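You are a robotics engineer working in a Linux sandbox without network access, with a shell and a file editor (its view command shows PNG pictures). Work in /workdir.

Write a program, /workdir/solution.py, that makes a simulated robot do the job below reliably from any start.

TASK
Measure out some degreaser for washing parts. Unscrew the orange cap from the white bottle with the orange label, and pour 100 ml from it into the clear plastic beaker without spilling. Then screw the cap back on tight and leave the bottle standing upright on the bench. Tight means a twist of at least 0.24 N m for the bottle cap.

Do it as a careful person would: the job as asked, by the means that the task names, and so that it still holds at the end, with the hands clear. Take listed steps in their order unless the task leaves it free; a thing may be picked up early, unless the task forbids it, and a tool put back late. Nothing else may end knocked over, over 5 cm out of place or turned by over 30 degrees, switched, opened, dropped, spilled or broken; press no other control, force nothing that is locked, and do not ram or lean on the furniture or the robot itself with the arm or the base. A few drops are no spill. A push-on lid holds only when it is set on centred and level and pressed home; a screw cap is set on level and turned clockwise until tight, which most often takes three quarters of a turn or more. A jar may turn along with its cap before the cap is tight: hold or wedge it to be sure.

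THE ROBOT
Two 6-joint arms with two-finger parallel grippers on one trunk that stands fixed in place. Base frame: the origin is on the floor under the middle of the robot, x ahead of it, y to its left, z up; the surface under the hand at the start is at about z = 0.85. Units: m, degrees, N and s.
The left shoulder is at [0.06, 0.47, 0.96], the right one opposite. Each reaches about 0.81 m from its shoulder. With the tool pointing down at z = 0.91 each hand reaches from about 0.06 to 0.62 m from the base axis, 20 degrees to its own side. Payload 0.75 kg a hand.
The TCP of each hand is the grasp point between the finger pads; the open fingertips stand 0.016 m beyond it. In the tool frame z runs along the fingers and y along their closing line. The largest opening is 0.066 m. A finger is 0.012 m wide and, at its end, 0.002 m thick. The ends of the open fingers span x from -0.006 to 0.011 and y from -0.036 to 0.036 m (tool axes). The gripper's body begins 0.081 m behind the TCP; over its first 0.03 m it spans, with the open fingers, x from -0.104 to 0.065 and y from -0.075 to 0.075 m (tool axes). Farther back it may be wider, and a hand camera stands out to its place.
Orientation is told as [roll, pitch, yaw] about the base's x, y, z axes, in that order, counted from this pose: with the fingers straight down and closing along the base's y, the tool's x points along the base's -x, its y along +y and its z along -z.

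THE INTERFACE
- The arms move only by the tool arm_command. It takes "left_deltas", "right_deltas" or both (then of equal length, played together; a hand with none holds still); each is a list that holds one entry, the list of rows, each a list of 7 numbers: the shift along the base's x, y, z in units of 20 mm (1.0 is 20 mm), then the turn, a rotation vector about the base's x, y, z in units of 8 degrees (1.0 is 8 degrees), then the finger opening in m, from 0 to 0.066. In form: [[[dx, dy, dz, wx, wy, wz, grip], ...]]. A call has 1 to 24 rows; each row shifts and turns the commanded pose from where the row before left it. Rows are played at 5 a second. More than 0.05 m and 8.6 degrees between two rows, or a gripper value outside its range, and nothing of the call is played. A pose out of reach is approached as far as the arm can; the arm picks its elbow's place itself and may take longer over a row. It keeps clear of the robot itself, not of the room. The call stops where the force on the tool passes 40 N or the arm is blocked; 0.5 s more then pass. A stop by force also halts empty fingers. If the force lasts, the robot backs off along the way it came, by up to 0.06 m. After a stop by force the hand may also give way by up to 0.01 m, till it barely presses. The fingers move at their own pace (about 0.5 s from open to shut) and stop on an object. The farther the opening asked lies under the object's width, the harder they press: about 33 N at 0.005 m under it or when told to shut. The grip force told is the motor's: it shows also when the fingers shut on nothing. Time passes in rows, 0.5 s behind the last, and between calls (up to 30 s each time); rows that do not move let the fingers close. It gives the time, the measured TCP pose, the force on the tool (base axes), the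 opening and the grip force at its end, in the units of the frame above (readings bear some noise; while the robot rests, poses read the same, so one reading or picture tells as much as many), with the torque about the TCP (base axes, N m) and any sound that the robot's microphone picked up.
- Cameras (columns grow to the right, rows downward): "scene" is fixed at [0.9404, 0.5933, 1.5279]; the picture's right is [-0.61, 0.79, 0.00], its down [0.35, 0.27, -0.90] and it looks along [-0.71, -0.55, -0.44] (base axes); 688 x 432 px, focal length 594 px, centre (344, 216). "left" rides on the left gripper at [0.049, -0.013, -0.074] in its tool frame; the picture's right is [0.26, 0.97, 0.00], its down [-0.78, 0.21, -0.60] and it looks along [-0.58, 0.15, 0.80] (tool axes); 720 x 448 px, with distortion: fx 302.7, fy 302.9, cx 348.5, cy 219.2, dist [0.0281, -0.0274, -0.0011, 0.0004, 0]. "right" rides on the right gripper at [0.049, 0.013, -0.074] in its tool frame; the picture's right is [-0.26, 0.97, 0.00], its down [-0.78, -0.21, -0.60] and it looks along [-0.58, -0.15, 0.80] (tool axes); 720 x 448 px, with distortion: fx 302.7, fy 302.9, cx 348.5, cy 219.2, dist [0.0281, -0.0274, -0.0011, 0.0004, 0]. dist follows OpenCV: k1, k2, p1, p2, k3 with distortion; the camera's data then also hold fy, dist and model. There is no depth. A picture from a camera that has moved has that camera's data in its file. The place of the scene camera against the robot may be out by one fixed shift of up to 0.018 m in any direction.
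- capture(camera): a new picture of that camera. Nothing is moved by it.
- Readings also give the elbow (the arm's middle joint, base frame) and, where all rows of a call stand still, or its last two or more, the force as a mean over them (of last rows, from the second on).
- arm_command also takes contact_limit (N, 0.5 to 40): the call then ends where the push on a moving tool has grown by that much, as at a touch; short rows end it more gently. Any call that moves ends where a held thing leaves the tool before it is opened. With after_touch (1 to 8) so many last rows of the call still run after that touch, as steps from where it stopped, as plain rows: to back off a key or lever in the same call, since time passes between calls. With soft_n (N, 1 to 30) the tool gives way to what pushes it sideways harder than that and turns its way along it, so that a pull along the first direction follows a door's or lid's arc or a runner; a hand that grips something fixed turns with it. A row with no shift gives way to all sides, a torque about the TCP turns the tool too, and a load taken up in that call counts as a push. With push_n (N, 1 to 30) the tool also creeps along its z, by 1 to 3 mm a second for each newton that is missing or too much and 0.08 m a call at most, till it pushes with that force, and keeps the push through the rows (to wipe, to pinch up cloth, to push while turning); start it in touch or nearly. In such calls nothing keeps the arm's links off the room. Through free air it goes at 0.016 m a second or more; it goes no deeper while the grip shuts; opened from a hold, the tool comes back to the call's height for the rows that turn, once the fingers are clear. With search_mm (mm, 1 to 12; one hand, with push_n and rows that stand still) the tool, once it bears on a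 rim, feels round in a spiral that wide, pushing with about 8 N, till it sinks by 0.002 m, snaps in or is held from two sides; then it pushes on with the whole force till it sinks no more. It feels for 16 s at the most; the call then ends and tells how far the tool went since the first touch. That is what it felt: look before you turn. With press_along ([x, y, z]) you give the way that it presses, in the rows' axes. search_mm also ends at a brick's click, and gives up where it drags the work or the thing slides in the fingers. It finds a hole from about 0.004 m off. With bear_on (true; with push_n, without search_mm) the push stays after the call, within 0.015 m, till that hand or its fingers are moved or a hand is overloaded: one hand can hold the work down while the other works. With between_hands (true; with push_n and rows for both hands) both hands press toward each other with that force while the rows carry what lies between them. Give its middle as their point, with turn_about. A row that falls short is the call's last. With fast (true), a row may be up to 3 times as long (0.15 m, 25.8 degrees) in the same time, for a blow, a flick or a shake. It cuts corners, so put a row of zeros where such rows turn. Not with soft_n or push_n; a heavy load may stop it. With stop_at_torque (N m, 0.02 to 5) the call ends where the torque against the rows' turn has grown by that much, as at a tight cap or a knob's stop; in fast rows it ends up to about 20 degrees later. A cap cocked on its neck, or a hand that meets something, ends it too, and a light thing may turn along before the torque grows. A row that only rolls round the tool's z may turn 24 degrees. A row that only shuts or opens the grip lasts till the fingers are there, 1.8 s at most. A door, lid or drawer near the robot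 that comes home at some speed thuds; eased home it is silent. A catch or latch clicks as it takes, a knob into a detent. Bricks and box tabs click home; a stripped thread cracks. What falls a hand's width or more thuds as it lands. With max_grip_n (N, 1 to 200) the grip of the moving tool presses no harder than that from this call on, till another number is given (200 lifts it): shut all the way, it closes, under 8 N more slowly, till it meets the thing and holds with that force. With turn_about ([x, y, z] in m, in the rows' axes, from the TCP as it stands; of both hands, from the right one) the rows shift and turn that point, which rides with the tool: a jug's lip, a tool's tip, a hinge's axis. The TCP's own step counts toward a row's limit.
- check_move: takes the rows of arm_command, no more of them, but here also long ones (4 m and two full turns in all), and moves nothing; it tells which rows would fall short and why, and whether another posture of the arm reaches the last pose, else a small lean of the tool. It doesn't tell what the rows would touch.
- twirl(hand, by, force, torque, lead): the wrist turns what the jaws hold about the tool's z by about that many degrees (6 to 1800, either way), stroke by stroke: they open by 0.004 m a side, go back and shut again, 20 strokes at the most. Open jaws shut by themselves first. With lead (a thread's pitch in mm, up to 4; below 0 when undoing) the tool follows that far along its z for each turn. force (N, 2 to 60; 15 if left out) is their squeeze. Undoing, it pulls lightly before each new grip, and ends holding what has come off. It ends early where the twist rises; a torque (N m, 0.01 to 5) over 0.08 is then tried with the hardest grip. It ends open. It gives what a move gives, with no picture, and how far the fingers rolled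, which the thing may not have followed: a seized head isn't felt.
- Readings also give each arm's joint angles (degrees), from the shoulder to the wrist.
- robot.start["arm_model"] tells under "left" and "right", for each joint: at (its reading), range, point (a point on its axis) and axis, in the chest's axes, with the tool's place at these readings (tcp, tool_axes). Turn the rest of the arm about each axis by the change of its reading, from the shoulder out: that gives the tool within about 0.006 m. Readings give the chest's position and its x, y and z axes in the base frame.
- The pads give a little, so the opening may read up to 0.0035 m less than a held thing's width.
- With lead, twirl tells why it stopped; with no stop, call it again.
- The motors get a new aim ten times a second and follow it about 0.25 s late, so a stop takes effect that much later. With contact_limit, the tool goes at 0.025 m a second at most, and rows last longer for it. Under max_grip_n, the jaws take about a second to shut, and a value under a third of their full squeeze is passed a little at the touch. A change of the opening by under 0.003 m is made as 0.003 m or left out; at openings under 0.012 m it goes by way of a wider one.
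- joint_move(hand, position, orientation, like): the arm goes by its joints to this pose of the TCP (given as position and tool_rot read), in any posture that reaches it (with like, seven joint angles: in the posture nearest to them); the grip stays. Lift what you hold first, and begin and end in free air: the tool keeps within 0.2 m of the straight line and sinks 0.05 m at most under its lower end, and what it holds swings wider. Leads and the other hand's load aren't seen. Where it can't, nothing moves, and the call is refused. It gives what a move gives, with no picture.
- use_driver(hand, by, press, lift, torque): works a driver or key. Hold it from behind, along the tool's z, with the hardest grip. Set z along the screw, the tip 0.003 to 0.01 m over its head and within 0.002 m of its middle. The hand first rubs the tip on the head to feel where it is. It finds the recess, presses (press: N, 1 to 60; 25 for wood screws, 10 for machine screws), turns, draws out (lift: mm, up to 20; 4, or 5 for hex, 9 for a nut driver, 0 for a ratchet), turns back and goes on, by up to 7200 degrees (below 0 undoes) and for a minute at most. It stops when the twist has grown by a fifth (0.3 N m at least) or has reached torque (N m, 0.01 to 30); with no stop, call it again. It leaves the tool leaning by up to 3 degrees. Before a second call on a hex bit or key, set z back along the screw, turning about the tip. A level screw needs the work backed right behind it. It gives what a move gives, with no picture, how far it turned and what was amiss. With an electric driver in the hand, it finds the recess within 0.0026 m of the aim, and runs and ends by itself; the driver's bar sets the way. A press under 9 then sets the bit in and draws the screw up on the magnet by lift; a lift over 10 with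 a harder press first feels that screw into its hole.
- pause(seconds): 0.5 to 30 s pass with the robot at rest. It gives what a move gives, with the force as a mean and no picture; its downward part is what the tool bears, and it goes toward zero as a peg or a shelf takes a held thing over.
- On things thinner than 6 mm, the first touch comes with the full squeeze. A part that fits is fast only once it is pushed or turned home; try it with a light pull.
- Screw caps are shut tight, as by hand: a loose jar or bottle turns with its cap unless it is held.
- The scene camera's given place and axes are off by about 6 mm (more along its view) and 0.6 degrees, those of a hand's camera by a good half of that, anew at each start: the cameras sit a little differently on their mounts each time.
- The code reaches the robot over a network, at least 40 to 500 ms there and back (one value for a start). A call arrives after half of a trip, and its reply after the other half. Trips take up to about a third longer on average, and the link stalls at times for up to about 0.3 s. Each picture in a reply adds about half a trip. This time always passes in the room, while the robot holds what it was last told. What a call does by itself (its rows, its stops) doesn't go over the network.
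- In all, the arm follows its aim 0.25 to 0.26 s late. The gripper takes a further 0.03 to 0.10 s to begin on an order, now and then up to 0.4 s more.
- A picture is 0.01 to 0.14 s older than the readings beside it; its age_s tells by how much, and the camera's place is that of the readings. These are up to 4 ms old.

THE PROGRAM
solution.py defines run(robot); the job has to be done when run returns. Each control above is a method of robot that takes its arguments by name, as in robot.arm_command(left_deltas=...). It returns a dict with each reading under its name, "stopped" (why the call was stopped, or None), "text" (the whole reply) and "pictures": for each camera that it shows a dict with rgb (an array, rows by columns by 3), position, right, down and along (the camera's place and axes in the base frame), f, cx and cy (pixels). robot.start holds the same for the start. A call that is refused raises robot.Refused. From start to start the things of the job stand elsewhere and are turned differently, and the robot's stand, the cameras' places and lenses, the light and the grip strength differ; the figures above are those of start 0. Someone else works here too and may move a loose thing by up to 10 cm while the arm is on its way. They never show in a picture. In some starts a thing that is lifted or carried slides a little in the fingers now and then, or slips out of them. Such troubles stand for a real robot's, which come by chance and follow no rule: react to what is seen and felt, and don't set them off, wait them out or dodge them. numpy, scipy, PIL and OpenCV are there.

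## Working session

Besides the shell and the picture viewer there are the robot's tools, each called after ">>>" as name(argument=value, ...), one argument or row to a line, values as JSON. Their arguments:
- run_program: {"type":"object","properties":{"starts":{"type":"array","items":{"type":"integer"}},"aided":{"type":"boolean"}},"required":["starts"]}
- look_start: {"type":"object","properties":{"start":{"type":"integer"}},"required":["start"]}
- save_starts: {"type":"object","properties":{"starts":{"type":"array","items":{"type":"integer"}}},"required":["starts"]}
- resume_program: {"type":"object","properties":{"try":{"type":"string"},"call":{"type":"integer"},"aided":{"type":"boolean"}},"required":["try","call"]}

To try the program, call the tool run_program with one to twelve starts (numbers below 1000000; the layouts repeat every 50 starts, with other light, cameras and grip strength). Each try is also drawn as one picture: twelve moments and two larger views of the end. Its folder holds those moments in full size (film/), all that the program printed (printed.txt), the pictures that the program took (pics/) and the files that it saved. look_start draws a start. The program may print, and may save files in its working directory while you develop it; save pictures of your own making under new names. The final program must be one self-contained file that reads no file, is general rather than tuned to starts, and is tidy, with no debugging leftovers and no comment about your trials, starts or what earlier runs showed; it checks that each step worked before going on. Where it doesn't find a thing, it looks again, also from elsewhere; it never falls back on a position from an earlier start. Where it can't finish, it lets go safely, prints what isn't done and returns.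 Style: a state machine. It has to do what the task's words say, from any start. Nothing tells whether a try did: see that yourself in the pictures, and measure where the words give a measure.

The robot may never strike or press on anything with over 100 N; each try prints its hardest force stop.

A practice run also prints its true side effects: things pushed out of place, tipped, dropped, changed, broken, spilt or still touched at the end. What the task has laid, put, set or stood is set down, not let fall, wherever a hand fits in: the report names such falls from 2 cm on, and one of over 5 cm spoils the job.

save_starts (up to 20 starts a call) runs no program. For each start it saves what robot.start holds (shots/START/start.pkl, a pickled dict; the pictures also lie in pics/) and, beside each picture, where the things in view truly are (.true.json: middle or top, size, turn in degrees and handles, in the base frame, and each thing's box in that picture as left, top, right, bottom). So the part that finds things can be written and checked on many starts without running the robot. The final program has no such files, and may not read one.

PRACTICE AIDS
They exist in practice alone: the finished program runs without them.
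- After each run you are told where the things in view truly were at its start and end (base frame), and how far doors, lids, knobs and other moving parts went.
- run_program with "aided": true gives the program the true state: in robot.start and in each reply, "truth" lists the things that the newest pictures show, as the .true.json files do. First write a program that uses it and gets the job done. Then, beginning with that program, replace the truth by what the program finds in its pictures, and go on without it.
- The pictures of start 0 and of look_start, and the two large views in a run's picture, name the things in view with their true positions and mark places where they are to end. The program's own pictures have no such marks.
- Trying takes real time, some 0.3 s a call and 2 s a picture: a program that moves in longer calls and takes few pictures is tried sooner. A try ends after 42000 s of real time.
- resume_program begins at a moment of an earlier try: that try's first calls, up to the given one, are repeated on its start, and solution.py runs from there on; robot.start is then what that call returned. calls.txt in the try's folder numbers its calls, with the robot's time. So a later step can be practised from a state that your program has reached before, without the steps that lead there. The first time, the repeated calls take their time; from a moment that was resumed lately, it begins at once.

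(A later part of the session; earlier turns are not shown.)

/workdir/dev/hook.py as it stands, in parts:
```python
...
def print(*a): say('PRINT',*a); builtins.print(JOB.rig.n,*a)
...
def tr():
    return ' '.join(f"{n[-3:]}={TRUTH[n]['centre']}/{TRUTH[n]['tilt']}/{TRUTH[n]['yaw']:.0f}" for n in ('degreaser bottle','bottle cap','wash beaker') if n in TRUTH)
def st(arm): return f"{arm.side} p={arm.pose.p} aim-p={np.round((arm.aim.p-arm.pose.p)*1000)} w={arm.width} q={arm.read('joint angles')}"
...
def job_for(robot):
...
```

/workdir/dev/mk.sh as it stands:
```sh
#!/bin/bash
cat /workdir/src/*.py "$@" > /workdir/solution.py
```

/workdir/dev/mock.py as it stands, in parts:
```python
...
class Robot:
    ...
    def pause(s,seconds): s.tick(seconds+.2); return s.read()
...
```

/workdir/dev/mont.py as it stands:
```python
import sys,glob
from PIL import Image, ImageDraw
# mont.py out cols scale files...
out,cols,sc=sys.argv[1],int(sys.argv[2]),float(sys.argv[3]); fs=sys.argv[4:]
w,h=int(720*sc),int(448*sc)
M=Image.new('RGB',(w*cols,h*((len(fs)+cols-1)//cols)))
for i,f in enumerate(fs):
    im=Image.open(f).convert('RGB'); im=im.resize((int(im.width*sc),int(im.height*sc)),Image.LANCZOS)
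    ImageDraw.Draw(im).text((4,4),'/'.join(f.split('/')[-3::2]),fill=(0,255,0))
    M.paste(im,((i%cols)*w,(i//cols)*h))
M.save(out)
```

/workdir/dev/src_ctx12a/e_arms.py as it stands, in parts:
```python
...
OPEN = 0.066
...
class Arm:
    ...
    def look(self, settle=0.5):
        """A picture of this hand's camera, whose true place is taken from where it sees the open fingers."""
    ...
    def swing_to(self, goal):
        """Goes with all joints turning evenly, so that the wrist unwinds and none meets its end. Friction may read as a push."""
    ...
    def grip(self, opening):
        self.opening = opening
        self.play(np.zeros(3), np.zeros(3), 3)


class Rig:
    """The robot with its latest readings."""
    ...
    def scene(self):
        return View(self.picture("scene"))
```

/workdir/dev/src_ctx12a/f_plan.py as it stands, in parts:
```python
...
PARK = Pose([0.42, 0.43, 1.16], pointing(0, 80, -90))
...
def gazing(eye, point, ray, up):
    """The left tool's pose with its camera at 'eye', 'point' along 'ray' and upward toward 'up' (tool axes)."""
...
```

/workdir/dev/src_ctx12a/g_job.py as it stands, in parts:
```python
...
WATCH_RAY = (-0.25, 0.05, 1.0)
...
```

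>>> run_program(
  starts=[40,41,42,43,44,45,46,47,48,49],
)

```text
start 40: the program ran to its end; ended at 406 s after 296 calls; force stops 0; side effects: none; picture: runs/062_start40/film.png
truly, at the start (base frame, m): degreaser bottle middle [0.522, -0.003, 0.944], turned 31.0 degrees; wash beaker middle [0.529, -0.233, 0.895], turned -85.0 degrees; bottle cap middle [0.522, -0.003, 1.033], turned 31.0 degrees; yellow harness brake connector middle [0.599, 0.139, 0.865], turned -60.0 degrees; green harness display connector middle [0.62, 0.151, 0.876], turned -59.0 degrees; yellow-ringed harness brake connector middle [0.607, 0.178, 0.864], turned -121.0 degrees; wiring harness middle [0.595, 0.189, 0.857], turned 163.0 degrees
truly, at the end (base frame, m): degreaser bottle middle [0.366, 0.169, 0.944], turned 46.0 degrees; wash beaker middle [0.529, -0.233, 0.895], turned -85.0 degrees; bottle cap middle [0.366, 0.169, 1.034], turned 115.0 degrees; yellow harness brake connector middle [0.599, 0.139, 0.865], turned -60.0 degrees; green harness display connector middle [0.62, 0.151, 0.876], turned -59.0 degrees; test lead plug middle [0.591, 0.516, 0.855], turned 96.0 degrees; yellow-ringed harness brake connector middle [0.607, 0.178, 0.864], turned -121.0 degrees; wiring harness middle [0.595, 0.189, 0.857], turned 163.0 degrees; harness branch middle [0.629, 0.199, 0.869]; harness branch middle [0.632, 0.194, 0.865]; harness cable middle [0.64, 0.168, 0.859]; harness branch middle [0.633, 0.197, 0.858]; harness main connector middle [0.644, 0.137, 0.856], turned 56.0 degrees; harness branch middle [0.639, 0.19, 0.859]; right brake handle middle [0.663, 0.055, 0.862], turned to -0.0 degrees (shut 0.0, open 22.0); brake lever lead middle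 [0.699, 0.008, 0.855]
truly, parts that move: left brake handle turns from 0 (shut) to 22 (open) degrees: -0 at the start, -0 to -0 on the way, -0 at the end; right brake handle turns from 0 (shut) to 22 (open) degrees: -0 at the start, -0 to -0 on the way, -0 at the end; left barrel adjuster turns from 0 (shut) to 1800 (open) degrees: 0 at the start, 0 to 0 on the way, 0 at the end; right barrel adjuster turns from 0 (shut) to 1800 (open) degrees: 0 at the start, 0 to 0 on the way, 0 at the end
Done: about 99 ml poured, cap tight, bottle standing

start 41: the program ran to its end; ended at 319 s after 229 calls; force stops 0; side effects: none; picture: runs/062_start41/film.png
truly, at the start (base frame, m): degreaser bottle middle [0.378, 0.156, 0.944], turned -81.0 degrees; wash beaker middle [0.463, -0.125, 0.895], turned 134.0 degrees; bottle cap middle [0.378, 0.156, 1.033], turned -81.0 degrees; yellow harness brake connector middle [0.549, 0.189, 0.865], turned -60.0 degrees; blue-ringed harness throttle connector middle [0.559, 0.203, 0.868], turned -80.0 degrees; green harness display connector middle [0.57, 0.201, 0.876], turned -59.0 degrees; yellow-ringed harness brake connector middle [0.557, 0.228, 0.864], turned -121.0 degrees; wiring harness middle [0.545, 0.239, 0.857], turned 163.0 degrees; harness branch middle [0.579, 0.249, 0.869]; harness branch middle [0.582, 0.244, 0.865]; harness branch middle [0.583, 0.247, 0.858]; harness cable middle [0.59, 0.219, 0.859]; harness branch middle [0.589, 0.24, 0.859]; harness main connector middle [0.594, 0.188, 0.856], turned 56.0 degrees; right brake handle middle [0.613, 0.106, 0.862], turned to -0.0 degrees (shut 0.0, open 22.0); lock ring middle [0.55, -0.33, 0.9], turned -90.0 degrees
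truly, at the end (base frame, m): degreaser bottle middle [0.381, 0.155, 0.944], turned -84.0 degrees; wash beaker middle [0.463, -0.125, 0.895], turned 134.0 degrees; bottle cap middle [0.381, 0.155, 1.034], turned -15.0 degrees; yellow harness brake connector middle [0.549, 0.189, 0.865], turned -60.0 degrees; green harness display connector middle [0.57, 0.201, 0.876], turned -59.0 degrees; yellow-ringed harness brake connector middle [0.557, 0.228, 0.864], turned -121.0 degrees; wiring harness middle [0.545, 0.239, 0.857], turned 163.0 degrees; test lead plug middle [0.541, 0.566, 0.855], turned 96.0 degrees; right brake handle middle [0.613, 0.106, 0.862], turned to -0.0 degrees (shut 0.0, open 22.0); harness main connector middle [0.594, 0.188, 0.856], turned 56.0 degrees; harness branch middle [0.579, 0.249, 0.869]; harness cable middle [0.59, 0.219, 0.859]; harness branch middle [0.582, 0.244, 0.865]; harness branch middle [0.583, 0.247, 0.858]; harness branch middle [0.589, 0.24, 0.859]; left brake handle middle [0.633, -0.012, 0.862], turned to -0.0 degrees (shut 0.0, open 22.0)
truly, parts that move: right brake handle turns from 0 (shut) to 22 (open) degrees: -0 at the start, -0 to -0 on the way, -0 at the end; left brake handle turns from 0 (shut) to 22 (open) degrees: -0 at the start, -0 to -0 on the way, -0 at the end; left barrel adjuster turns from 0 (shut) to 1800 (open) degrees: 0 at the start, 0 to 0 on the way, 0 at the end
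Done: about 99 ml poured, cap tight, bottle standing

start 42: the program ran to its end; ended at 376 s after 247 calls; force stops 0; side effects: none; picture: runs/062_start42/film.png
truly, at the start (base frame, m): degreaser bottle middle [0.574, 0.082, 0.944], turned 86.0 degrees; wash beaker middle [0.508, -0.143, 0.895], turned -23.0 degrees; bottle cap middle [0.574, 0.082, 1.033], turned 86.0 degrees
truly, at the end (base frame, m): degreaser bottle middle [0.397, 0.161, 0.944], turned 100.0 degrees; wash beaker middle [0.508, -0.143, 0.895], turned -23.0 degrees; bottle cap middle [0.397, 0.161, 1.034], turned 150.0 degrees; yellow harness brake connector middle [0.649, 0.189, 0.865], turned -60.0 degrees; green harness display connector middle [0.67, 0.201, 0.876], turned -59.0 degrees; test lead plug middle [0.641, 0.566, 0.855], turned 96.0 degrees; yellow-ringed harness brake connector middle [0.657, 0.228, 0.864], turned -121.0 degrees; wiring harness middle [0.645, 0.239, 0.857], turned 163.0 degrees; right brake handle middle [0.713, 0.105, 0.862], turned to -0.0 degrees (shut 0.0, open 22.0); harness branch middle [0.679, 0.249, 0.869]; harness main connector middle [0.694, 0.187, 0.856], turned 56.0 degrees; harness branch middle [0.682, 0.244, 0.865]; harness cable middle [0.69, 0.218, 0.859]; harness branch middle [0.683, 0.247, 0.858]; harness branch middle [0.689, 0.24, 0.859]
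truly, parts that move: left brake handle turns from 0 (shut) to 22 (open) degrees: -0 at the start, -0 to -0 on the way, -0 at the end; right brake handle turns from 0 (shut) to 22 (open) degrees: -0 at the start, -0 to -0 on the way, -0 at the end; left barrel adjuster turns from 0 (shut) to 1800 (open) degrees: 0 at the start, 0 to 0 on the way, 0 at the end
Done: about 99 ml poured, cap tight, bottle standing

start 43: the program ran to its end; ended at 429 s after 270 calls; force stops 0; side effects: none; picture: runs/062_start43/film.png
truly, at the start (base frame, m): degreaser bottle middle [0.535, 0.061, 0.944], turned -74.0 degrees; wash beaker middle [0.538, -0.085, 0.895], turned -118.0 degrees; bottle cap middle [0.535, 0.061, 1.033], turned -74.0 degrees; yellow harness brake connector middle [0.599, 0.189, 0.865], turned -60.0 degrees
truly, at the end (base frame, m): degreaser bottle middle [0.402, 0.138, 0.944], turned -38.0 degrees; wash beaker middle [0.538, -0.085, 0.895], turned -118.0 degrees; bottle cap middle [0.402, 0.138, 1.034], turned 42.0 degrees; yellow harness brake connector middle [0.599, 0.189, 0.865], turned -60.0 degrees; green harness display connector middle [0.62, 0.201, 0.876], turned -59.0 degrees; yellow-ringed harness brake connector middle [0.607, 0.228, 0.864], turned -121.0 degrees; wiring harness middle [0.595, 0.239, 0.857], turned 163.0 degrees; test lead plug middle [0.591, 0.566, 0.855], turned 96.0 degrees; right brake handle middle [0.663, 0.106, 0.862], turned to -0.0 degrees (shut 0.0, open 22.0); harness main connector middle [0.644, 0.188, 0.856], turned 56.0 degrees; harness branch middle [0.629, 0.249, 0.869]; harness cable middle [0.64, 0.219, 0.859]; harness branch middle [0.632, 0.244, 0.865]; harness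 branch middle [0.633, 0.247, 0.858]; harness branch middle [0.639, 0.24, 0.859]; left brake handle middle [0.683, -0.012, 0.862], turned to -0.0 degrees (shut 0.0, open 22.0)
truly, parts that move: left brake handle turns from 0 (shut) to 22 (open) degrees: -0 at the start, -0 to -0 on the way, -0 at the end; right brake handle turns from 0 (shut) to 22 (open) degrees: -0 at the start, -0 to -0 on the way, -0 at the end; left barrel adjuster turns from 0 (shut) to 1800 (open) degrees: 0 at the start, 0 to 0 on the way, 0 at the end
the bottle has shifted in the fingers
Done: about 100 ml poured, cap tight, bottle standing

start 44: the program ran to its end; ended at 420 s after 293 calls; force stops 0; side effects: none; picture: runs/062_start44/film.png
truly, at the start (base frame, m): degreaser bottle middle [0.437, 0.161, 0.944], turned 65.0 degrees; wash beaker middle [0.407, -0.144, 0.895], turned 9.0 degrees; bottle cap middle [0.437, 0.161, 1.033], turned 65.0 degrees; microfibre cloth middle [0.43, -0.512, 0.853], its own corners [[0.32, -0.417, 0.854], [0.335, -0.619, 0.853], [0.539, -0.607, 0.855], [0.526, -0.402, 0.856]], 100% lying open; nail brush middle [0.57, -0.37, 0.867], turned -5.0 degrees; yellow harness brake connector middle [0.599, 0.239, 0.865], turned -60.0 degrees; sponge middle [0.53, -0.68, 0.866]; blue-ringed harness throttle connector middle [0.609, 0.253, 0.868], turned -80.0 degrees; green harness display connector middle [0.62, 0.251, 0.876], turned -59.0 degrees; yellow-ringed harness brake connector middle [0.607, 0.278, 0.864], turned -121.0 degrees; wiring harness middle [0.595, 0.289, 0.857], turned 163.0 degrees; lock ring middle [0.6, -0.28, 0.9], turned -90.0 degrees
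truly, at the end (base frame, m): degreaser bottle middle [0.401, 0.134, 0.944], turned 64.0 degrees; wash beaker middle [0.407, -0.144, 0.895], turned 9.0 degrees; bottle cap middle [0.401, 0.134, 1.034], turned 48.0 degrees; yellow harness brake connector middle [0.599, 0.239, 0.865], turned -60.0 degrees; wiring harness middle [0.595, 0.289, 0.857], turned 163.0 degrees; yellow-ringed harness brake connector middle [0.607, 0.278, 0.864], turned -121.0 degrees; harness branch middle [0.629, 0.299, 0.869]; blue-ringed harness throttle connector middle [0.609, 0.253, 0.868], turned -80.0 degrees; green harness display connector middle [0.62, 0.251, 0.876], turned -59.0 degrees; harness branch middle [0.632, 0.294, 0.865]; right brake handle middle [0.663, 0.156, 0.862], turned to -0.0 degrees (shut 0.0, open 22.0); harness branch middle [0.633, 0.297, 0.858]; test lead plug middle [0.591, 0.616, 0.855], turned 96.0 degrees; harness branch middle [0.639, 0.29, 0.859]; left brake handle middle [0.683, 0.038, 0.862], turned to -0.0 degrees (shut 0.0, open 22.0); harness cable middle [0.64, 0.269, 0.859]
truly, parts that move: left brake handle turns from 0 (shut) to 22 (open) degrees: -0 at the start, -0 to -0 on the way, -0 at the end; right brake handle turns from 0 (shut) to 22 (open) degrees: -0 at the start, -0 to -0 on the way, -0 at the end
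Done: about 100 ml poured, cap tight, bottle standing

start 45: the program ran to its end; ended at 292 s after 215 calls; force stops 0; side effects: none; picture: runs/062_start45/film.png
truly, at the start (base frame, m): degreaser bottle middle [0.467, 0.129, 0.944], turned 6.0 degrees; wash beaker middle [0.378, -0.226, 0.895], turned -2.0 degrees; bottle cap middle [0.467, 0.129, 1.033], turned 6.0 degrees; microfibre cloth middle [0.43, -0.562, 0.853], its own corners [[0.32, -0.467, 0.854], [0.335, -0.669, 0.853], [0.539, -0.657, 0.855], [0.526, -0.452, 0.856]], 100% lying open; nail brush middle [0.57, -0.42, 0.867], turned -5.0 degrees; yellow harness brake connector middle [0.599, 0.189, 0.865], turned -60.0 degrees; blue-ringed harness throttle connector middle [0.609, 0.203, 0.868], turned -80.0 degrees; lock ring middle [0.6, -0.33, 0.9], turned -90.0 degrees; green harness display connector middle [0.62, 0.201, 0.876], turned -59.0 degrees; yellow-ringed harness brake connector middle [0.607, 0.228, 0.864], turned -121.0 degrees; wiring harness middle [0.595, 0.239, 0.857], turned 163.0 degrees; harness branch middle [0.629, 0.249, 0.869]; harness branch middle [0.632, 0.244, 0.865]; harness branch middle [0.633, 0.247, 0.858]; harness cable middle [0.64, 0.219, 0.859]
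truly, at the end (base frame, m): degreaser bottle middle [0.39, 0.149, 0.944], turned 9.0 degrees; wash beaker middle [0.378, -0.226, 0.895], turned -2.0 degrees; yellow harness brake connector middle [0.599, 0.189, 0.865], turned -60.0 degrees; blue-ringed harness throttle connector middle [0.609, 0.203, 0.868], turned -80.0 degrees; wiring harness middle [0.595, 0.239, 0.857], turned 163.0 degrees; yellow-ringed harness brake connector middle [0.607, 0.228, 0.864], turned -121.0 degrees; green harness display connector middle [0.62, 0.201, 0.876], turned -59.0 degrees; harness branch middle [0.629, 0.249, 0.869]; harness branch middle [0.632, 0.244, 0.865]; harness main connector middle [0.644, 0.188, 0.856], turned 56.0 degrees; harness cable middle [0.64, 0.219, 0.859]; harness branch middle [0.633, 0.247, 0.858]; harness branch middle [0.639, 0.24, 0.859]; right brake handle middle [0.663, 0.106, 0.862], turned to -0.0 degrees (shut 0.0, open 22.0); brake lever lead middle [0.699, 0.058, 0.855]; right brake lever middle [0.725, 0.13, 0.865], turned -90.0 degrees
truly, parts that move: left brake handle turns from 0 (shut) to 22 (open) degrees: -0 at the start, -0 to -0 on the way, -0 at the end; right brake handle turns from 0 (shut) to 22 (open) degrees: -0 at the start, -0 to -0 on the way, -0 at the end
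offer: the cap is not in the left hand
the cap has slipped from the left hand
Not done: the cap is not screwed back on tight; the bottle was not seen standing free

start 46: the program ran to its end; ended at 439 s after 264 calls; force stops 0; side effects: none; picture: runs/062_start46/film.png
truly, at the start (base frame, m): degreaser bottle middle [0.44, 0.076, 0.944], turned 172.0 degrees; wash beaker middle [0.425, -0.068, 0.895], turned 132.0 degrees; bottle cap middle [0.44, 0.076, 1.033], turned 172.0 degrees
truly, at the end (base frame, m): degreaser bottle middle [0.408, 0.149, 0.944], turned -139.0 degrees; wash beaker middle [0.425, -0.068, 0.895], turned 132.0 degrees; bottle cap middle [0.408, 0.149, 1.034], turned -56.0 degrees; yellow harness brake connector middle [0.649, 0.139, 0.865], turned -60.0 degrees; blue-ringed harness throttle connector middle [0.659, 0.153, 0.868], turned -80.0 degrees; green harness display connector middle [0.67, 0.151, 0.876], turned -59.0 degrees; yellow-ringed harness brake connector middle [0.657, 0.178, 0.864], turned -121.0 degrees; wiring harness middle [0.645, 0.189, 0.857], turned 163.0 degrees; test lead plug middle [0.641, 0.516, 0.855], turned 96.0 degrees; harness branch middle [0.679, 0.199, 0.869]; harness branch middle [0.682, 0.194, 0.865]; harness cable middle [0.69, 0.168, 0.859]; harness branch middle [0.683, 0.197, 0.858]; harness branch middle [0.689, 0.19, 0.859]; right brake handle middle [0.713, 0.055, 0.862], turned to -0.0 degrees (shut 0.0, open 22.0)
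truly, parts that move: left brake handle turns from 0 (shut) to 22 (open) degrees: -0 at the start, -0 to -0 on the way, -0 at the end; right brake handle turns from 0 (shut) to 22 (open) degrees: -0 at the start, -0 to -0 on the way, -0 at the end; right barrel adjuster turns from 0 (shut) to 1800 (open) degrees: 0 at the start, 0 to 0 on the way, 0 at the end
the bottle has shifted in the fingers
Done: about 99 ml poured, cap tight, bottle standing

start 47: the program ran to its end; ended at 382 s after 260 calls; force stops 0; side effects: none; picture: runs/062_start47/film.png
truly, at the start (base frame, m): degreaser bottle middle [0.538, -0.015, 0.944], turned 91.0 degrees; wash beaker middle [0.392, -0.006, 0.895], turned -48.0 degrees; bottle cap middle [0.538, -0.015, 1.033], turned 91.0 degrees; yellow harness brake connector middle [0.599, 0.189, 0.865], turned -60.0 degrees; blue-ringed harness throttle connector middle [0.609, 0.203, 0.868], turned -80.0 degrees
truly, at the end (base frame, m): degreaser bottle middle [0.36, 0.158, 0.944], turned 42.0 degrees; wash beaker middle [0.392, -0.006, 0.895], turned -48.0 degrees; bottle cap middle [0.36, 0.158, 1.034], turned 101.0 degrees; green harness display connector middle [0.62, 0.201, 0.876], turned -59.0 degrees; harness branch middle [0.629, 0.249, 0.869]; harness branch middle [0.632, 0.244, 0.865]; harness main connector middle [0.644, 0.187, 0.856], turned 56.0 degrees; harness cable middle [0.64, 0.218, 0.859]; right brake handle middle [0.663, 0.105, 0.862], turned to -0.0 degrees (shut 0.0, open 22.0)
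truly, parts that move: left brake handle turns from 0 (shut) to 22 (open) degrees: -0 at the start, -0 to -0 on the way, -0 at the end; right brake handle turns from 0 (shut) to 22 (open) degrees: -0 at the start, -0 to -0 on the way, -0 at the end; left barrel adjuster turns from 0 (shut) to 1800 (open) degrees: 0 at the start, 0 to 0 on the way, 0 at the end
Done: about 102 ml poured, cap tight, bottle standing

start 48: the program ran to its end; ended at 513 s after 295 calls; force stops 0; side effects: none; picture: runs/062_start48/film.png
truly, at the start (base frame, m): degreaser bottle middle [0.461, 0.068, 0.944], turned -33.0 degrees; wash beaker middle [0.381, -0.047, 0.895], turned 76.0 degrees; bottle cap middle [0.461, 0.068, 1.033], turned -33.0 degrees; lock ring middle [0.55, -0.28, 0.9], turned -90.0 degrees; yellow harness brake connector middle [0.549, 0.239, 0.865], turned -60.0 degrees; green harness display connector middle [0.57, 0.251, 0.876], turned -59.0 degrees; yellow-ringed harness brake connector middle [0.557, 0.278, 0.864], turned -121.0 degrees; wiring harness middle [0.545, 0.289, 0.857], turned 163.0 degrees
truly, at the end (base frame, m): degreaser bottle middle [0.334, 0.184, 0.944], turned -31.0 degrees; wash beaker middle [0.381, -0.047, 0.895], turned 76.0 degrees; bottle cap middle [0.334, 0.184, 1.034], turned 29.0 degrees; harness branch middle [0.579, 0.299, 0.869]; green harness display connector middle [0.57, 0.251, 0.876], turned -59.0 degrees; harness cable middle [0.59, 0.268, 0.859]; right brake handle middle [0.613, 0.155, 0.862], turned to -0.0 degrees (shut 0.0, open 22.0); chainring middle [0.697, 0.44, 0.86], turned 95.0 degrees; left brake handle middle [0.633, 0.038, 0.862], turned to -0.0 degrees (shut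 0.0, open 22.0); brake lever lead middle [0.649, 0.108, 0.855]; left brake lever middle [0.652, 0.102, 0.865], turned -90.0 degrees; right barrel adjuster middle [0.678, 0.227, 0.865], turned to 0.0 degrees (shut 0.0, open 1800.0); left brake plug middle [0.668, 0.126, 0.854], turned 26.0 degrees; right brake lever middle [0.675, 0.18, 0.865], turned -90.0 degrees
truly, parts that move: left brake handle turns from 0 (shut) to 22 (open) degrees: -0 at the start, -0 to -0 on the way, -0 at the end; right brake handle turns from 0 (shut) to 22 (open) degrees: -0 at the start, -0 to -0 on the way, -0 at the end; left barrel adjuster turns from 0 (shut) to 1800 (open) degrees: 0 at the start, 0 to 0 on the way, 0 at the end; right barrel adjuster turns from 0 (shut) to 1800 (open) degrees: 0 at the start, 0 to 0 on the way, 0 at the end
carry: the bottle has slid down too far
the bottle has shifted in the fingers
Done: about 99 ml poured, cap tight, bottle standing

start 49: the program ran to its end; ended at 487 s after 331 calls; force stops 0; side effects: none; picture: runs/062_start49/film.png
truly, at the start (base frame, m): degreaser bottle middle [0.494, 0.122, 0.944], turned -123.0 degrees; wash beaker middle [0.551, -0.073, 0.895], turned 136.0 degrees; bottle cap middle [0.494, 0.122, 1.033], turned -123.0 degrees; wiring harness middle [0.645, 0.189, 0.857], turned 163.0 degrees; yellow harness brake connector middle [0.649, 0.139, 0.865], turned -60.0 degrees
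truly, at the end (base frame, m): degreaser bottle middle [0.43, 0.178, 0.944], turned -122.0 degrees; wash beaker middle [0.551, -0.073, 0.895], turned 136.0 degrees; bottle cap middle [0.43, 0.178, 1.034], turned -60.0 degrees; yellow harness brake connector middle [0.649, 0.139, 0.865], turned -60.0 degrees; blue-ringed harness throttle connector middle [0.659, 0.153, 0.868], turned -80.0 degrees; green harness display connector middle [0.67, 0.151, 0.876], turned -59.0 degrees; yellow-ringed harness brake connector middle [0.657, 0.178, 0.864], turned -121.0 degrees; wiring harness middle [0.645, 0.189, 0.857], turned 163.0 degrees; test lead plug middle [0.641, 0.516, 0.855], turned 96.0 degrees; harness branch middle [0.679, 0.199, 0.869]; harness branch middle [0.682, 0.194, 0.865]; harness cable middle [0.69, 0.169, 0.859]; harness branch middle [0.683, 0.197, 0.858]; harness branch middle [0.689, 0.19, 0.859]; harness main connector middle [0.694, 0.138, 0.856], turned 56.0 degrees; right brake handle middle [0.713, 0.056, 0.862], turned to -0.0 degrees (shut 0.0, open 22.0)
truly, parts that move: left brake handle turns from 0 (shut) to 22 (open) degrees: -0 at the start, -0 to -0 on the way, -0 at the end; right brake handle turns from 0 (shut) to 22 (open) degrees: -0 at the start, -0 to -0 on the way, -0 at the end; right barrel adjuster turns from 0 (shut) to 1800 (open) degrees: 0 at the start, 0 to 0 on the way, 0 at the end; left barrel adjuster turns from 0 (shut) to 1800 (open) degrees: 0 at the start, 0 to 0 on the way, 0 at the end
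the bottle has shifted in the fingers
carry: the bottle has slid down too far
the bottle has shifted in the fingers
the bottle has shifted in the fingers
Done: about 103 ml poured, cap tight, bottle standing
```

View /workdir/runs/062_start45/film.png

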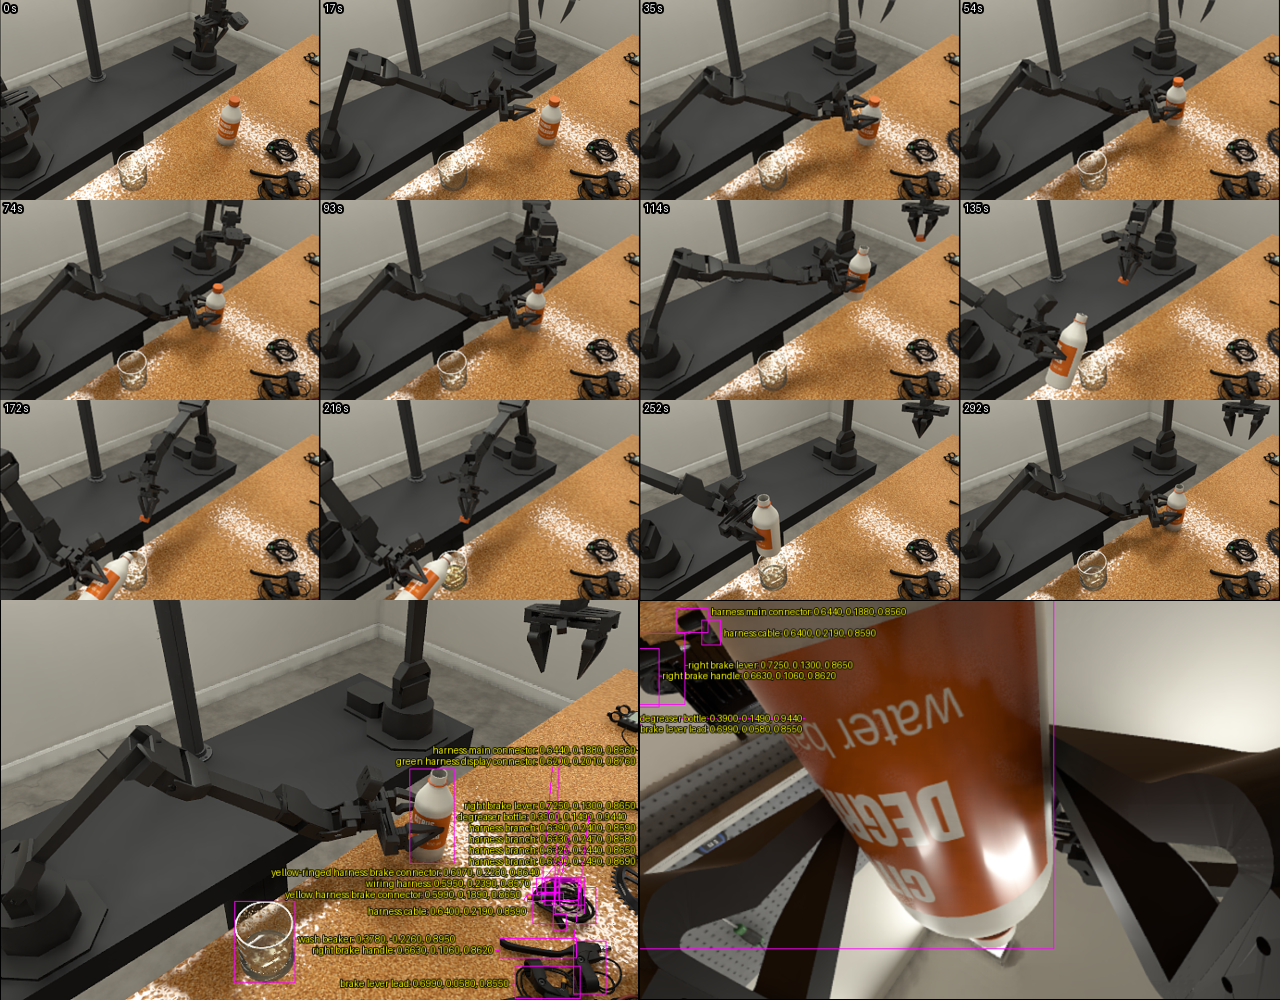

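```bash
cd /workdir; cat runs/062_start45/printed.txt; tail -32 runs/062_start45/calls.txt; ls runs/062_start45/pics | tail -20; ls runs/062_start45/film
```

```text
offer: the cap is not in the left hand
the cap has slipped from the left hand
Not done: the cap is not screwed back on tight; the bottle was not seen standing free
184 232.0 s arm_command
185 233.2 s arm_command
186 235.6 s arm_command
187 241.6 s arm_command
188 246.2 s arm_command
189 247.6 s arm_command
190 248.4 s arm_command
191 250.0 s arm_command
192 251.6 s arm_command
193 251.6 s capture
194 259.3 s arm_command
195 260.3 s arm_command
196 262.9 s arm_command
197 263.8 s arm_command
198 264.8 s arm_command
199 265.8 s arm_command
200 266.8 s arm_command
201 267.8 s arm_command
202 268.8 s arm_command
203 269.8 s arm_command
204 270.8 s arm_command
205 271.7 s arm_command
206 271.8 s capture
207 277.1 s capture
208 282.5 s arm_command
209 283.3 s arm_command
210 284.4 s pause
211 284.4 s capture
212 286.1 s arm_command
213 287.7 s arm_command
214 288.9 s arm_command
215 291.5 s arm_command
188_left.json
188_left.png
190_left.json
190_left.png
193_left.json
193_left.png
198_left.json
198_left.png
203_left.json
203_left.png
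208_left.json
208_left.png
221_scene.json
221_scene.png
235_scene.json
235_scene.png
236_scene.json
236_scene.png
240_left.json
240_left.png
00_0s.png
01_17s.png
02_35s.png
03_54s.png
04_74s.png
05_93s.png
06_114s.png
07_135s.png
08_172s.png
09_216s.png
10_252s.png
11_292s.png
```

```bash
cd /workdir; sed -n 150,190p runs/062_start45/calls.txt | tr '\n' ';'; echo; ls runs/062_start45/pics/*.png | tail -14; python3 dev/mont.py /tmp/m.png 3 0.6 runs/062_start45/pics/{190,193,198,203,208}_left.png runs/062_start45/pics/221_scene.png runs/062_start45/film/09_216s.png runs/062_start45/film/10_252s.png runs/062_start45/pics/240_left.png; cat runs/062_start45/pics/208_left.json
```

```text
150 183.9 s capture;151 185.2 s arm_command;152 185.3 s capture;153 186.7 s arm_command;154 186.8 s capture;155 188.3 s arm_command;156 188.3 s capture;157 189.7 s arm_command;158 189.7 s capture;159 191.2 s arm_command;160 191.2 s capture;161 192.8 s arm_command;162 192.8 s capture;163 194.2 s arm_command;164 194.2 s capture;165 195.6 s arm_command;166 195.6 s capture;167 197.3 s arm_command;168 199.9 s pause;169 199.9 s capture;170 201.4 s arm_command;171 206.8 s arm_command;172 209.4 s pause;173 209.4 s capture;174 210.9 s arm_command;175 216.3 s arm_command;176 218.9 s pause;177 218.9 s capture;178 220.4 s arm_command;179 225.8 s arm_command;180 228.4 s pause;181 228.5 s capture;182 230.3 s arm_command;183 231.2 s arm_command;184 232.0 s arm_command;185 233.2 s arm_command;186 235.6 s arm_command;187 241.6 s arm_command;188 246.2 s arm_command;189 247.6 s arm_command;190 248.4 s arm_command;
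runs/062_start45/pics/179_left.png
runs/062_start45/pics/181_left.png
runs/062_start45/pics/184_left.png
runs/062_start45/pics/186_left.png
runs/062_start45/pics/188_left.png
runs/062_start45/pics/190_left.png
runs/062_start45/pics/193_left.png
runs/062_start45/pics/198_left.png
runs/062_start45/pics/203_left.png
runs/062_start45/pics/208_left.png
runs/062_start45/pics/221_scene.png
runs/062_start45/pics/235_scene.png
runs/062_start45/pics/236_scene.png
runs/062_start45/pics/240_left.png
{"position": [0.2872, -0.0145, 1.0302], "right": [0.533, -0.5448, 0.6473], "down": [-0.8404, -0.252, 0.4798], "along": [-0.0983, -0.7998, -0.5921], "f": 302.7, "cx": 348.5, "cy": 219.2, "fy": 302.9, "dist": [0.0281, -0.0274, -0.0011, 0.0004, 0], "model": "radial", "age_s": 0.047}
```

View /tmp/m.png

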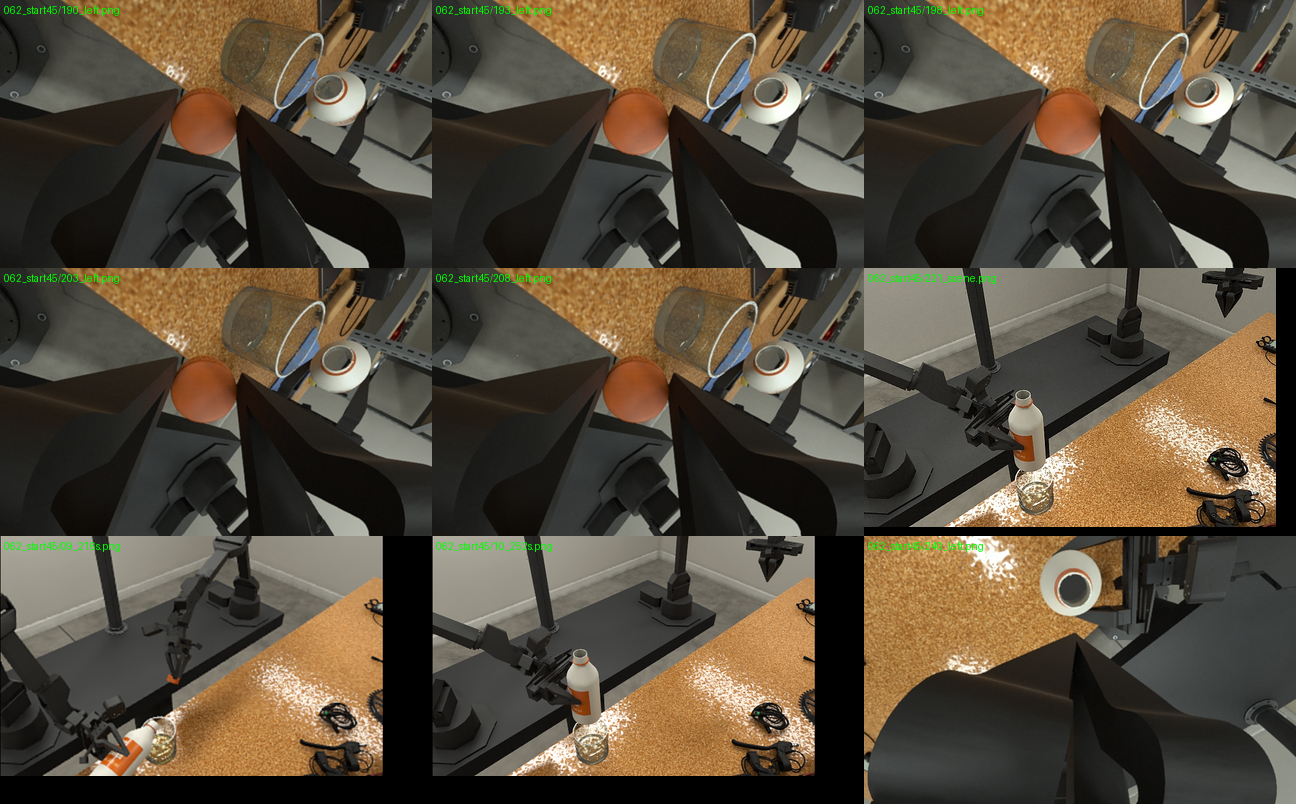

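```bash
cd /workdir; cp solution.py dev/solution_062.py; cat dev/hook.py; cat dev/res.sh
```

```text
# ======== dev hook
import pickle, time, builtins
_log=open('log.txt','w')
def say(*a): builtins.print(*a,file=_log,flush=True)
def print(*a): say('PRINT',*a); builtins.print(JOB.rig.n,*a)
np.set_printoptions(precision=4, suppress=True, linewidth=220)
TRUTH={}; PICS=[0]; HEARD=set()
_call=Rig.call
def call(self,name,**a):
    try: r=_call(self,name,**a)
    except Setback as e: say('  !! refused',e); raise
    self.n=getattr(self,'n',0)+1
    if name=='capture': PICS[0]+=1
    if 'truth' in r: TRUTH.update({t['name']:t for t in r['truth']})
    if r.get('stopped') or 'out of reach' in r['text']: say(f'  [{self.n}] !!',name,[l for l in r['text'].split('\n') if 'stop' in l or 'reach' in l])
    for l in r['text'].split('\n'):
        if any(w in l for w in('sound','heard','microph')): say(f'  [{self.n}] ~~',l)
    return r
Rig.call=call
def tr():
    return ' '.join(f"{n[-3:]}={TRUTH[n]['centre']}/{TRUTH[n]['tilt']}/{TRUTH[n]['yaw']:.0f}" for n in ('degreaser bottle','bottle cap','wash beaker') if n in TRUTH)
def st(arm): return f"{arm.side} p={arm.pose.p} aim-p={np.round((arm.aim.p-arm.pose.p)*1000)} w={arm.width} q={arm.read('joint angles')}"
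def log(job,*a): say(f"[{getattr(job.rig,'n',0)} t={job.rig.readings['time_s']}]",*a)
def lit(v):
    if isinstance(v,Pose): return f'Pose({v.p.tolist()},{v.R.tolist()})'
    if isinstance(v,np.ndarray): return f'np.array({np.round(v.astype(float),3).tolist() if v.size>100 else v.tolist()})'.replace('nan','np.nan')
    if isinstance(v,(np.floating,np.bool_,np.integer)): return repr(v.item())
    if isinstance(v,(list,tuple)): return '['+','.join(map(lit,v))+']'
    if isinstance(v,Counter): return f'Counter({dict(v)})'
    if isinstance(v,dict): return '{'+','.join(f'{k!r}:{lit(x)}' for k,x in v.items())+'}'
    return repr(v) if isinstance(v,(int,float,str,bool)) else 'None'
def save(job,tag):
    d={'job':{k:v for k,v in vars(job).items() if k not in('rig','left','right')},'n':job.rig.n,'tag':tag}
    for a in(job.left,job.right): d[a.side]={k:v for k,v in vars(a).items() if k!='rig'}
    d['readings']={k:v for k,v in job.rig.readings.items() if k.startswith(('left_','right_','time_s'))}
    open(f'state_{job.rig.n}.txt','w').write(lit(d))
    say(f'== {job.rig.n} t={job.rig.readings["time_s"]} {tag}')
def wrap(name,after=None,state=False):
    f=getattr(Job,name)
    def g(self,*a,**k):
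        if state: save(self,name)
        try: r=f(self,*a,**k)
        except Setback as e:
            if state: log(self,'SETBACK',e,st(self.left),st(self.right),tr())
            raise
        if after and after(self,r): log(self,name,after(self,r))
        return r
    g.__name__=name; setattr(Job,name,g)
RESUME=None
def job_for(robot):
    global JOB
    if RESUME: robot.start={**RESUME['readings'],**robot.start}
    j=JOB=Job(robot); j.rig.n=0
    if 'truth' in robot.start: TRUTH.update({t['name']:t for t in robot.start['truth']})
    if RESUME:
        vars(j).update(RESUME['job']); vars(j.left).update(RESUME['left']); vars(j.right).update(RESUME['right']); j.rig.n=RESUME['n']
        first=getattr(j,RESUME['tag']); real=j.survey
        def survey(): del j.survey; return first
        j.survey=survey
    return j
for _n in 'survey approach fetch straddle grasp regrip bring centre unscrew carry take_aim follow_beaker pour resume top_up put_back offer seat retake tighten let_go shut_right take_stock give_up'.split(): wrap(_n,None,True)
wrap('survey',lambda j,r:f'{j.bottle.p} {j.beaker_at} {tr()}')
wrap('hover',lambda j,r:f'err={r*1000:.1f} cap={j.bottle.at(CAP_MIDDLE)} ax={j.bottle.axis[:2]} {tr()}')
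wrap('look_round',lambda j,r:f'{j.beaker_at} to_room={j.to_room} bench={j.bench:.4f} edge={j.edge:.3f} gap={j.bottle.p[0]-j.edge:.3f} {tr()}')
wrap('note_standing',lambda j,r:f'held={j.held.p[0]*1000:.1f} b={j.bottle.p} {st(j.right)} {tr()}')
wrap('haul',lambda j,r:st(j.right))
wrap('sight_spout',lambda j,r:f'{r} sup={np.round(SUP[-1],2)} pic={PICS[0]}' if not r or j.tilt<60 else '')
wrap('sight_cap',lambda j,r:f'in tool {j.left.pose.inverse.place(r.at(CAP_TOP))*1000} {(j.left.pose.R.T@r.axis)[:2]} cam={j.left.camera_known:.2f} sup={np.round(SUP[-1],2)} {st(j.left)}')
wrap('take_cap',lambda j,r:f'{st(j.left)} gf={j.left.read("grip_force")} {tr()}')
wrap('sight_mouth',lambda j,r:f'cap {j.cap.at(CAP_TOP)*1000} {j.cap.axis[:2]} mouth in cap {(j.left.pose@j.cap).inverse.place(j.mouth.at(MOUTH))*1000} {((j.left.pose@j.cap).R.T@j.mouth.axis)[:2]} {tr()}')
wrap('gauge',lambda j,r:f'tilt {j.tilt:.1f}/{angle((j.right.pose@j.held).axis,UP):.1f} V={r:.1f} sup={np.round(SUP[-1],2)} cap={np.round(j.cap.at(CAP_TOP)*1000,1)} edge={EDGE[-1]:.4f} off={np.round(1000*(j.right.pose.p-j.over_beaker(j.tilt).p))} rim={j.rim} w={j.right.width}')
wrap('lift',lambda j,r:st(j.right))
wrap('hook',lambda j,r:f'gap={j.cap_gap()*1000:.1f} {st(j.left)}')
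wrap('pull_cap',lambda j,r:f'{r} {st(j.left)}')
wrap('tighten',lambda j,r:f'turned={j.turned:.0f} idle={j.idle:.2f} {np.round(TW[-20:],2)} w={j.left.width} {tr()}')
wrap('take_aim',lambda j,r:f'way={j.way:.0f} rim={j.rim} dry={np.round(np.nanmedian(j.dry,1)[::14],2) if np.ndim(j.dry) else 0} {tr()}')
RATIO=[0];EDGE=[0];TW=[]
SUP=[0]
_rf=refind
def refind(*a,**k):
    r=_rf(*a,**k); SUP.append(r[1]); return r
_vo=volume_of
def volume_of(tint):
    v=_vo(tint); t=tint[:,np.isfinite(tint).all(0)]
    EDGE.append((-gaussian_filter1d(np.median(t,1),4,order=1,mode="nearest")*(LEVELS>POOL_FLOOR+.003)).max())
    np.save(f'tint_{JOB.rig.n}.npy',tint.astype(np.float16)); return v
_roll=Arm.roll
def roll(self,d,*a,**k):
    r=_roll(self,d,*a,**k)
    if self.side=='left' and d==1.5: TW.append(self.twist)
    return r
Arm.roll=roll
_land=Arm.land
def land(self):
    a=st(self); _land(self); say('   land from',a[:60],'to',st(self)[:60])
Arm.land=land
def run(robot): job_for(robot).run()
def par(h):
    t=-h.p@h.axis; return f'h={t*1000:.1f} at={np.round(h.at(t)*1000,1)} lean={np.degrees(h.axis[2]):.1f} side={np.degrees(h.axis[1]):.1f}'
_fh=find_hold
def find_hold(v,capped):
    r=_fh(v,capped); log(JOB,'find_hold',r and (par(r),np.round([support(v,v.tool@r,[c]) for c in held_bottle(v,v.tool@r,capped)],2)),'was',par(JOB.held),'w',JOB.right.width,JOB.girth); return r
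wrap('lean',lambda j,r:f'{r:.1f} {st(j.right)} {tr()}')
_fl=find_leaning
def find_leaning(v,g,h,c):
    r=_fl(v,g,h,c); log(JOB,'find_leaning',r and np.round([support(v,r,[k]) for k in leaning_bottle(v,r,c)],2)); return r
#!/bin/bash
# res.sh RUN_startS n extra
cd /workdir; (echo -n "RESUME="; cat runs/$1/state_$2.txt; echo) > /tmp/res.py; cat src/*.py dev/hook.py /tmp/res.py "${@:3}" > solution.py; python -c "import ast;ast.parse(open('solution.py').read())"
```

```bash
cd /workdir; cat > dev/e20.py <<'EOF'

def run(robot):
    builtins.print('START', robot.start.get('text'))
    robot.start={**robot.start, **robot.pause(seconds=0.5)}
    j=job_for(robot); L=j.left
    builtins.print(st(L), st(j.right))
    L.opening=0.0; j.right.opening=0.0
    c=Rig.call
    def call(self,name,**a):
        r=c(self,name,**a); builtins.print(name, r['stopped'], st(L)[:70], [l for l in r['text'].split('\n') if any(w in l for w in ('stop','sound','heard','thud'))], tr()); return r
    Rig.call=call
    L.look(0); j.rig.scene()
    if L.width>0.02:
        L.swing_to(PARK); L.look(0); j.rig.scene()
    if L.width<0.02:
        L.grip(OPEN)
        for eye,point in (((0.30,0.15,1.28),(0.28,-0.02,0.85)),((0.30,0.05,1.25),(0.26,0.0,0.0)),((0.30,0.30,1.28),(0.28,0.2,0.85))):
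            with suppress(Setback):
                L.swing_to(gazing(np.array(eye),point,WATCH_RAY,(-1,0,0))); L.look()
EOF
dev/mk.sh dev/hook.py dev/e20.py
```

```text
(no output)
```

>>> resume_program(
  try="062_start45",
  call=186,
  aided=true,
)

```text
start 45: the program ran to its end; ended at 245 s after 7 calls; force stops 0; side effects: degreaser tipped; degreaser is still touched; degreaser/cap is still touched; picture: runs/063_start45/film.png
truly, at the start (base frame, m): degreaser bottle middle [0.467, 0.129, 0.944], turned 6.0 degrees; wash beaker middle [0.378, -0.226, 0.895], turned -2.0 degrees; bottle cap middle [0.467, 0.129, 1.033], turned 6.0 degrees; microfibre cloth middle [0.43, -0.562, 0.853], its own corners [[0.32, -0.467, 0.854], [0.335, -0.669, 0.853], [0.539, -0.657, 0.855], [0.526, -0.452, 0.856]], 100% lying open; nail brush middle [0.57, -0.42, 0.867], turned -5.0 degrees; yellow harness brake connector middle [0.599, 0.189, 0.865], turned -60.0 degrees; blue-ringed harness throttle connector middle [0.609, 0.203, 0.868], turned -80.0 degrees; lock ring middle [0.6, -0.33, 0.9], turned -90.0 degrees; green harness display connector middle [0.62, 0.201, 0.876], turned -59.0 degrees; yellow-ringed harness brake connector middle [0.607, 0.228, 0.864], turned -121.0 degrees; wiring harness middle [0.595, 0.239, 0.857], turned 163.0 degrees; harness branch middle [0.629, 0.249, 0.869]; harness branch middle [0.632, 0.244, 0.865]; harness branch middle [0.633, 0.247, 0.858]; harness cable middle [0.64, 0.219, 0.859]
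truly, at the end (base frame, m): degreaser bottle middle [0.404, -0.308, 1.041], turned -11.0 degrees; wash beaker middle [0.378, -0.226, 0.895], turned -2.0 degrees; bottle cap middle [0.427, 0.445, 1.146], turned -35.0 degrees; test lead plug middle [0.591, 0.566, 0.855], turned 96.0 degrees; wiring harness middle [0.595, 0.239, 0.857], turned 163.0 degrees; harness branch middle [0.629, 0.249, 0.869]; yellow-ringed harness brake connector middle [0.607, 0.228, 0.864], turned -121.0 degrees; harness branch middle [0.632, 0.244, 0.865]; harness branch middle [0.633, 0.247, 0.858]; green harness display connector middle [0.62, 0.201, 0.876], turned -59.0 degrees; harness branch middle [0.639, 0.24, 0.859]; yellow harness brake connector middle [0.599, 0.189, 0.865], turned -60.0 degrees; harness cable middle [0.64, 0.219, 0.859]; chainring middle [0.747, 0.39, 0.86], turned 95.0 degrees; left brake handle middle [0.683, -0.012, 0.862], turned to -0.0 degrees (shut 0.0, open 22.0)
truly, parts that move: left brake handle turns from 0 (shut) to 22 (open) degrees: -0 at the start, -0 to -0 on the way, -0 at the end; right brake handle turns from 0 (shut) to 22 (open) degrees: -0 at the start, -0 to -0 on the way, -0 at the end
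START time_s: 235.6
left_position: [0.3097, 0.011, 1.0659]
left_tool_rot: [39.1, 7.8, -148.7]
left_ft_force: [6.9, -16.5, 3.0]
left_ft_torque: [-0.29, -0.22, -0.06]
left_gripper_width: 0.032
left_grip_force: 33.1
left_joint angles: [65.3, 7.9, 0.0, 87.8, -14.1, 46.5, -80.0]
left_elbow: [0.102, 0.379, 1.2492]
right_position: [0.4012, -0.3081, 1.0371]
right_tool_rot: [-90.1, -31.8, 106.7]
right_ft_force: [1.5, 1.2, -13.5]
right_ft_torque: [0.05, -0.36, 0.01]
right_gripper_width: 0.0629
right_grip_force: 32.0
right_joint angles: [34.9, -13.4, 0.0, 153.0, 23.4, -52.1, -73.2]
right_elbow: [0.0511, -0.4768, 1.266]
left joints allow a turn about the tool's z of: [90.0, -250.0]
chest position: [-0.0, -0.0, 0.9599]
chest axes: [[1.0, 0.0, 0.0], [0.0, 1.0, 0.0], [0.0, 0.0, 1.0]]
left p=[0.3097 0.0115 1.0658] aim-p=[0. 0. 0.] w=0.032 q=[65.3, 7.8, 0.0, 87.9, -14.0, 46.6, -80.0] right p=[ 0.4013 -0.3081  1.0375] aim-p=[0. 0. 0.] w=0.0629 q=[34.9, -13.4, 0.0, 153.0, 23.4, -52.1, -73.2]
capture None left p=[0.3097 0.0115 1.0658] aim-p=[0. 0. 0.] w=0.032 q=[65.3, 7.8, 0 [] tle=[0.404, -0.309, 1.039]/58/-11 cap=[0.308, -0.002, 1.054]/43/61 ker=[0.378, -0.226, 0.895]/0/-2
capture None left p=[0.3097 0.0115 1.0658] aim-p=[0. 0. 0.] w=0.032 q=[65.3, 7.8, 0 [] tle=[0.404, -0.309, 1.039]/58/-11 cap=[0.308, -0.002, 1.054]/43/61 ker=[0.378, -0.226, 0.895]/0/-2
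arm_command None left p=[0.4497 0.3153 1.1287] aim-p=[-140. -304.  -63.] w=0.027 q=[24. [] tle=[0.404, -0.309, 1.041]/58/-11 cap=[0.465, 0.317, 1.116]/29/-101 ker=[0.378, -0.226, 0.895]/0/-2
arm_command None left p=[0.4254 0.4346 1.1626] aim-p=[-116. -423.  -97.] w=0.0268 q=[6. [] tle=[0.404, -0.308, 1.041]/58/-11 cap=[0.427, 0.445, 1.145]/12/-35 ker=[0.378, -0.226, 0.895]/0/-2
capture None left p=[0.4254 0.4346 1.1626] aim-p=[-5. -5. -3.] w=0.0268 q=[6.0, 1.4 [] tle=[0.404, -0.308, 1.041]/58/-11 cap=[0.427, 0.445, 1.146]/12/-35 ker=[0.378, -0.226, 0.895]/0/-2
capture None left p=[0.4254 0.4346 1.1626] aim-p=[-5. -5. -3.] w=0.0268 q=[6.0, 1.4 [] tle=[0.404, -0.308, 1.041]/58/-11 cap=[0.427, 0.445, 1.146]/12/-35 ker=[0.378, -0.226, 0.895]/0/-2
```

```bash
cd /workdir; dev/mk.sh; md5sum solution.py dev/solution_062.py; ls runs/063_start45 runs/063_start45/pics; python3 dev/mont.py /tmp/m.png 2 0.9 $(ls runs/063_start45/pics/*.png | tail -4)
```

```text
c449bf8731e18d773c3f1053fed4f4af  solution.py
c449bf8731e18d773c3f1053fed4f4af  dev/solution_062.py
runs/063_start45:
calls.txt
film
film.png
log.txt
pics
printed.txt
solution.py

runs/063_start45/pics:
219_left.json
219_left.png
220_scene.json
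220_scene.png
223_left.json
223_left.png
224_scene.json
224_scene.png
```

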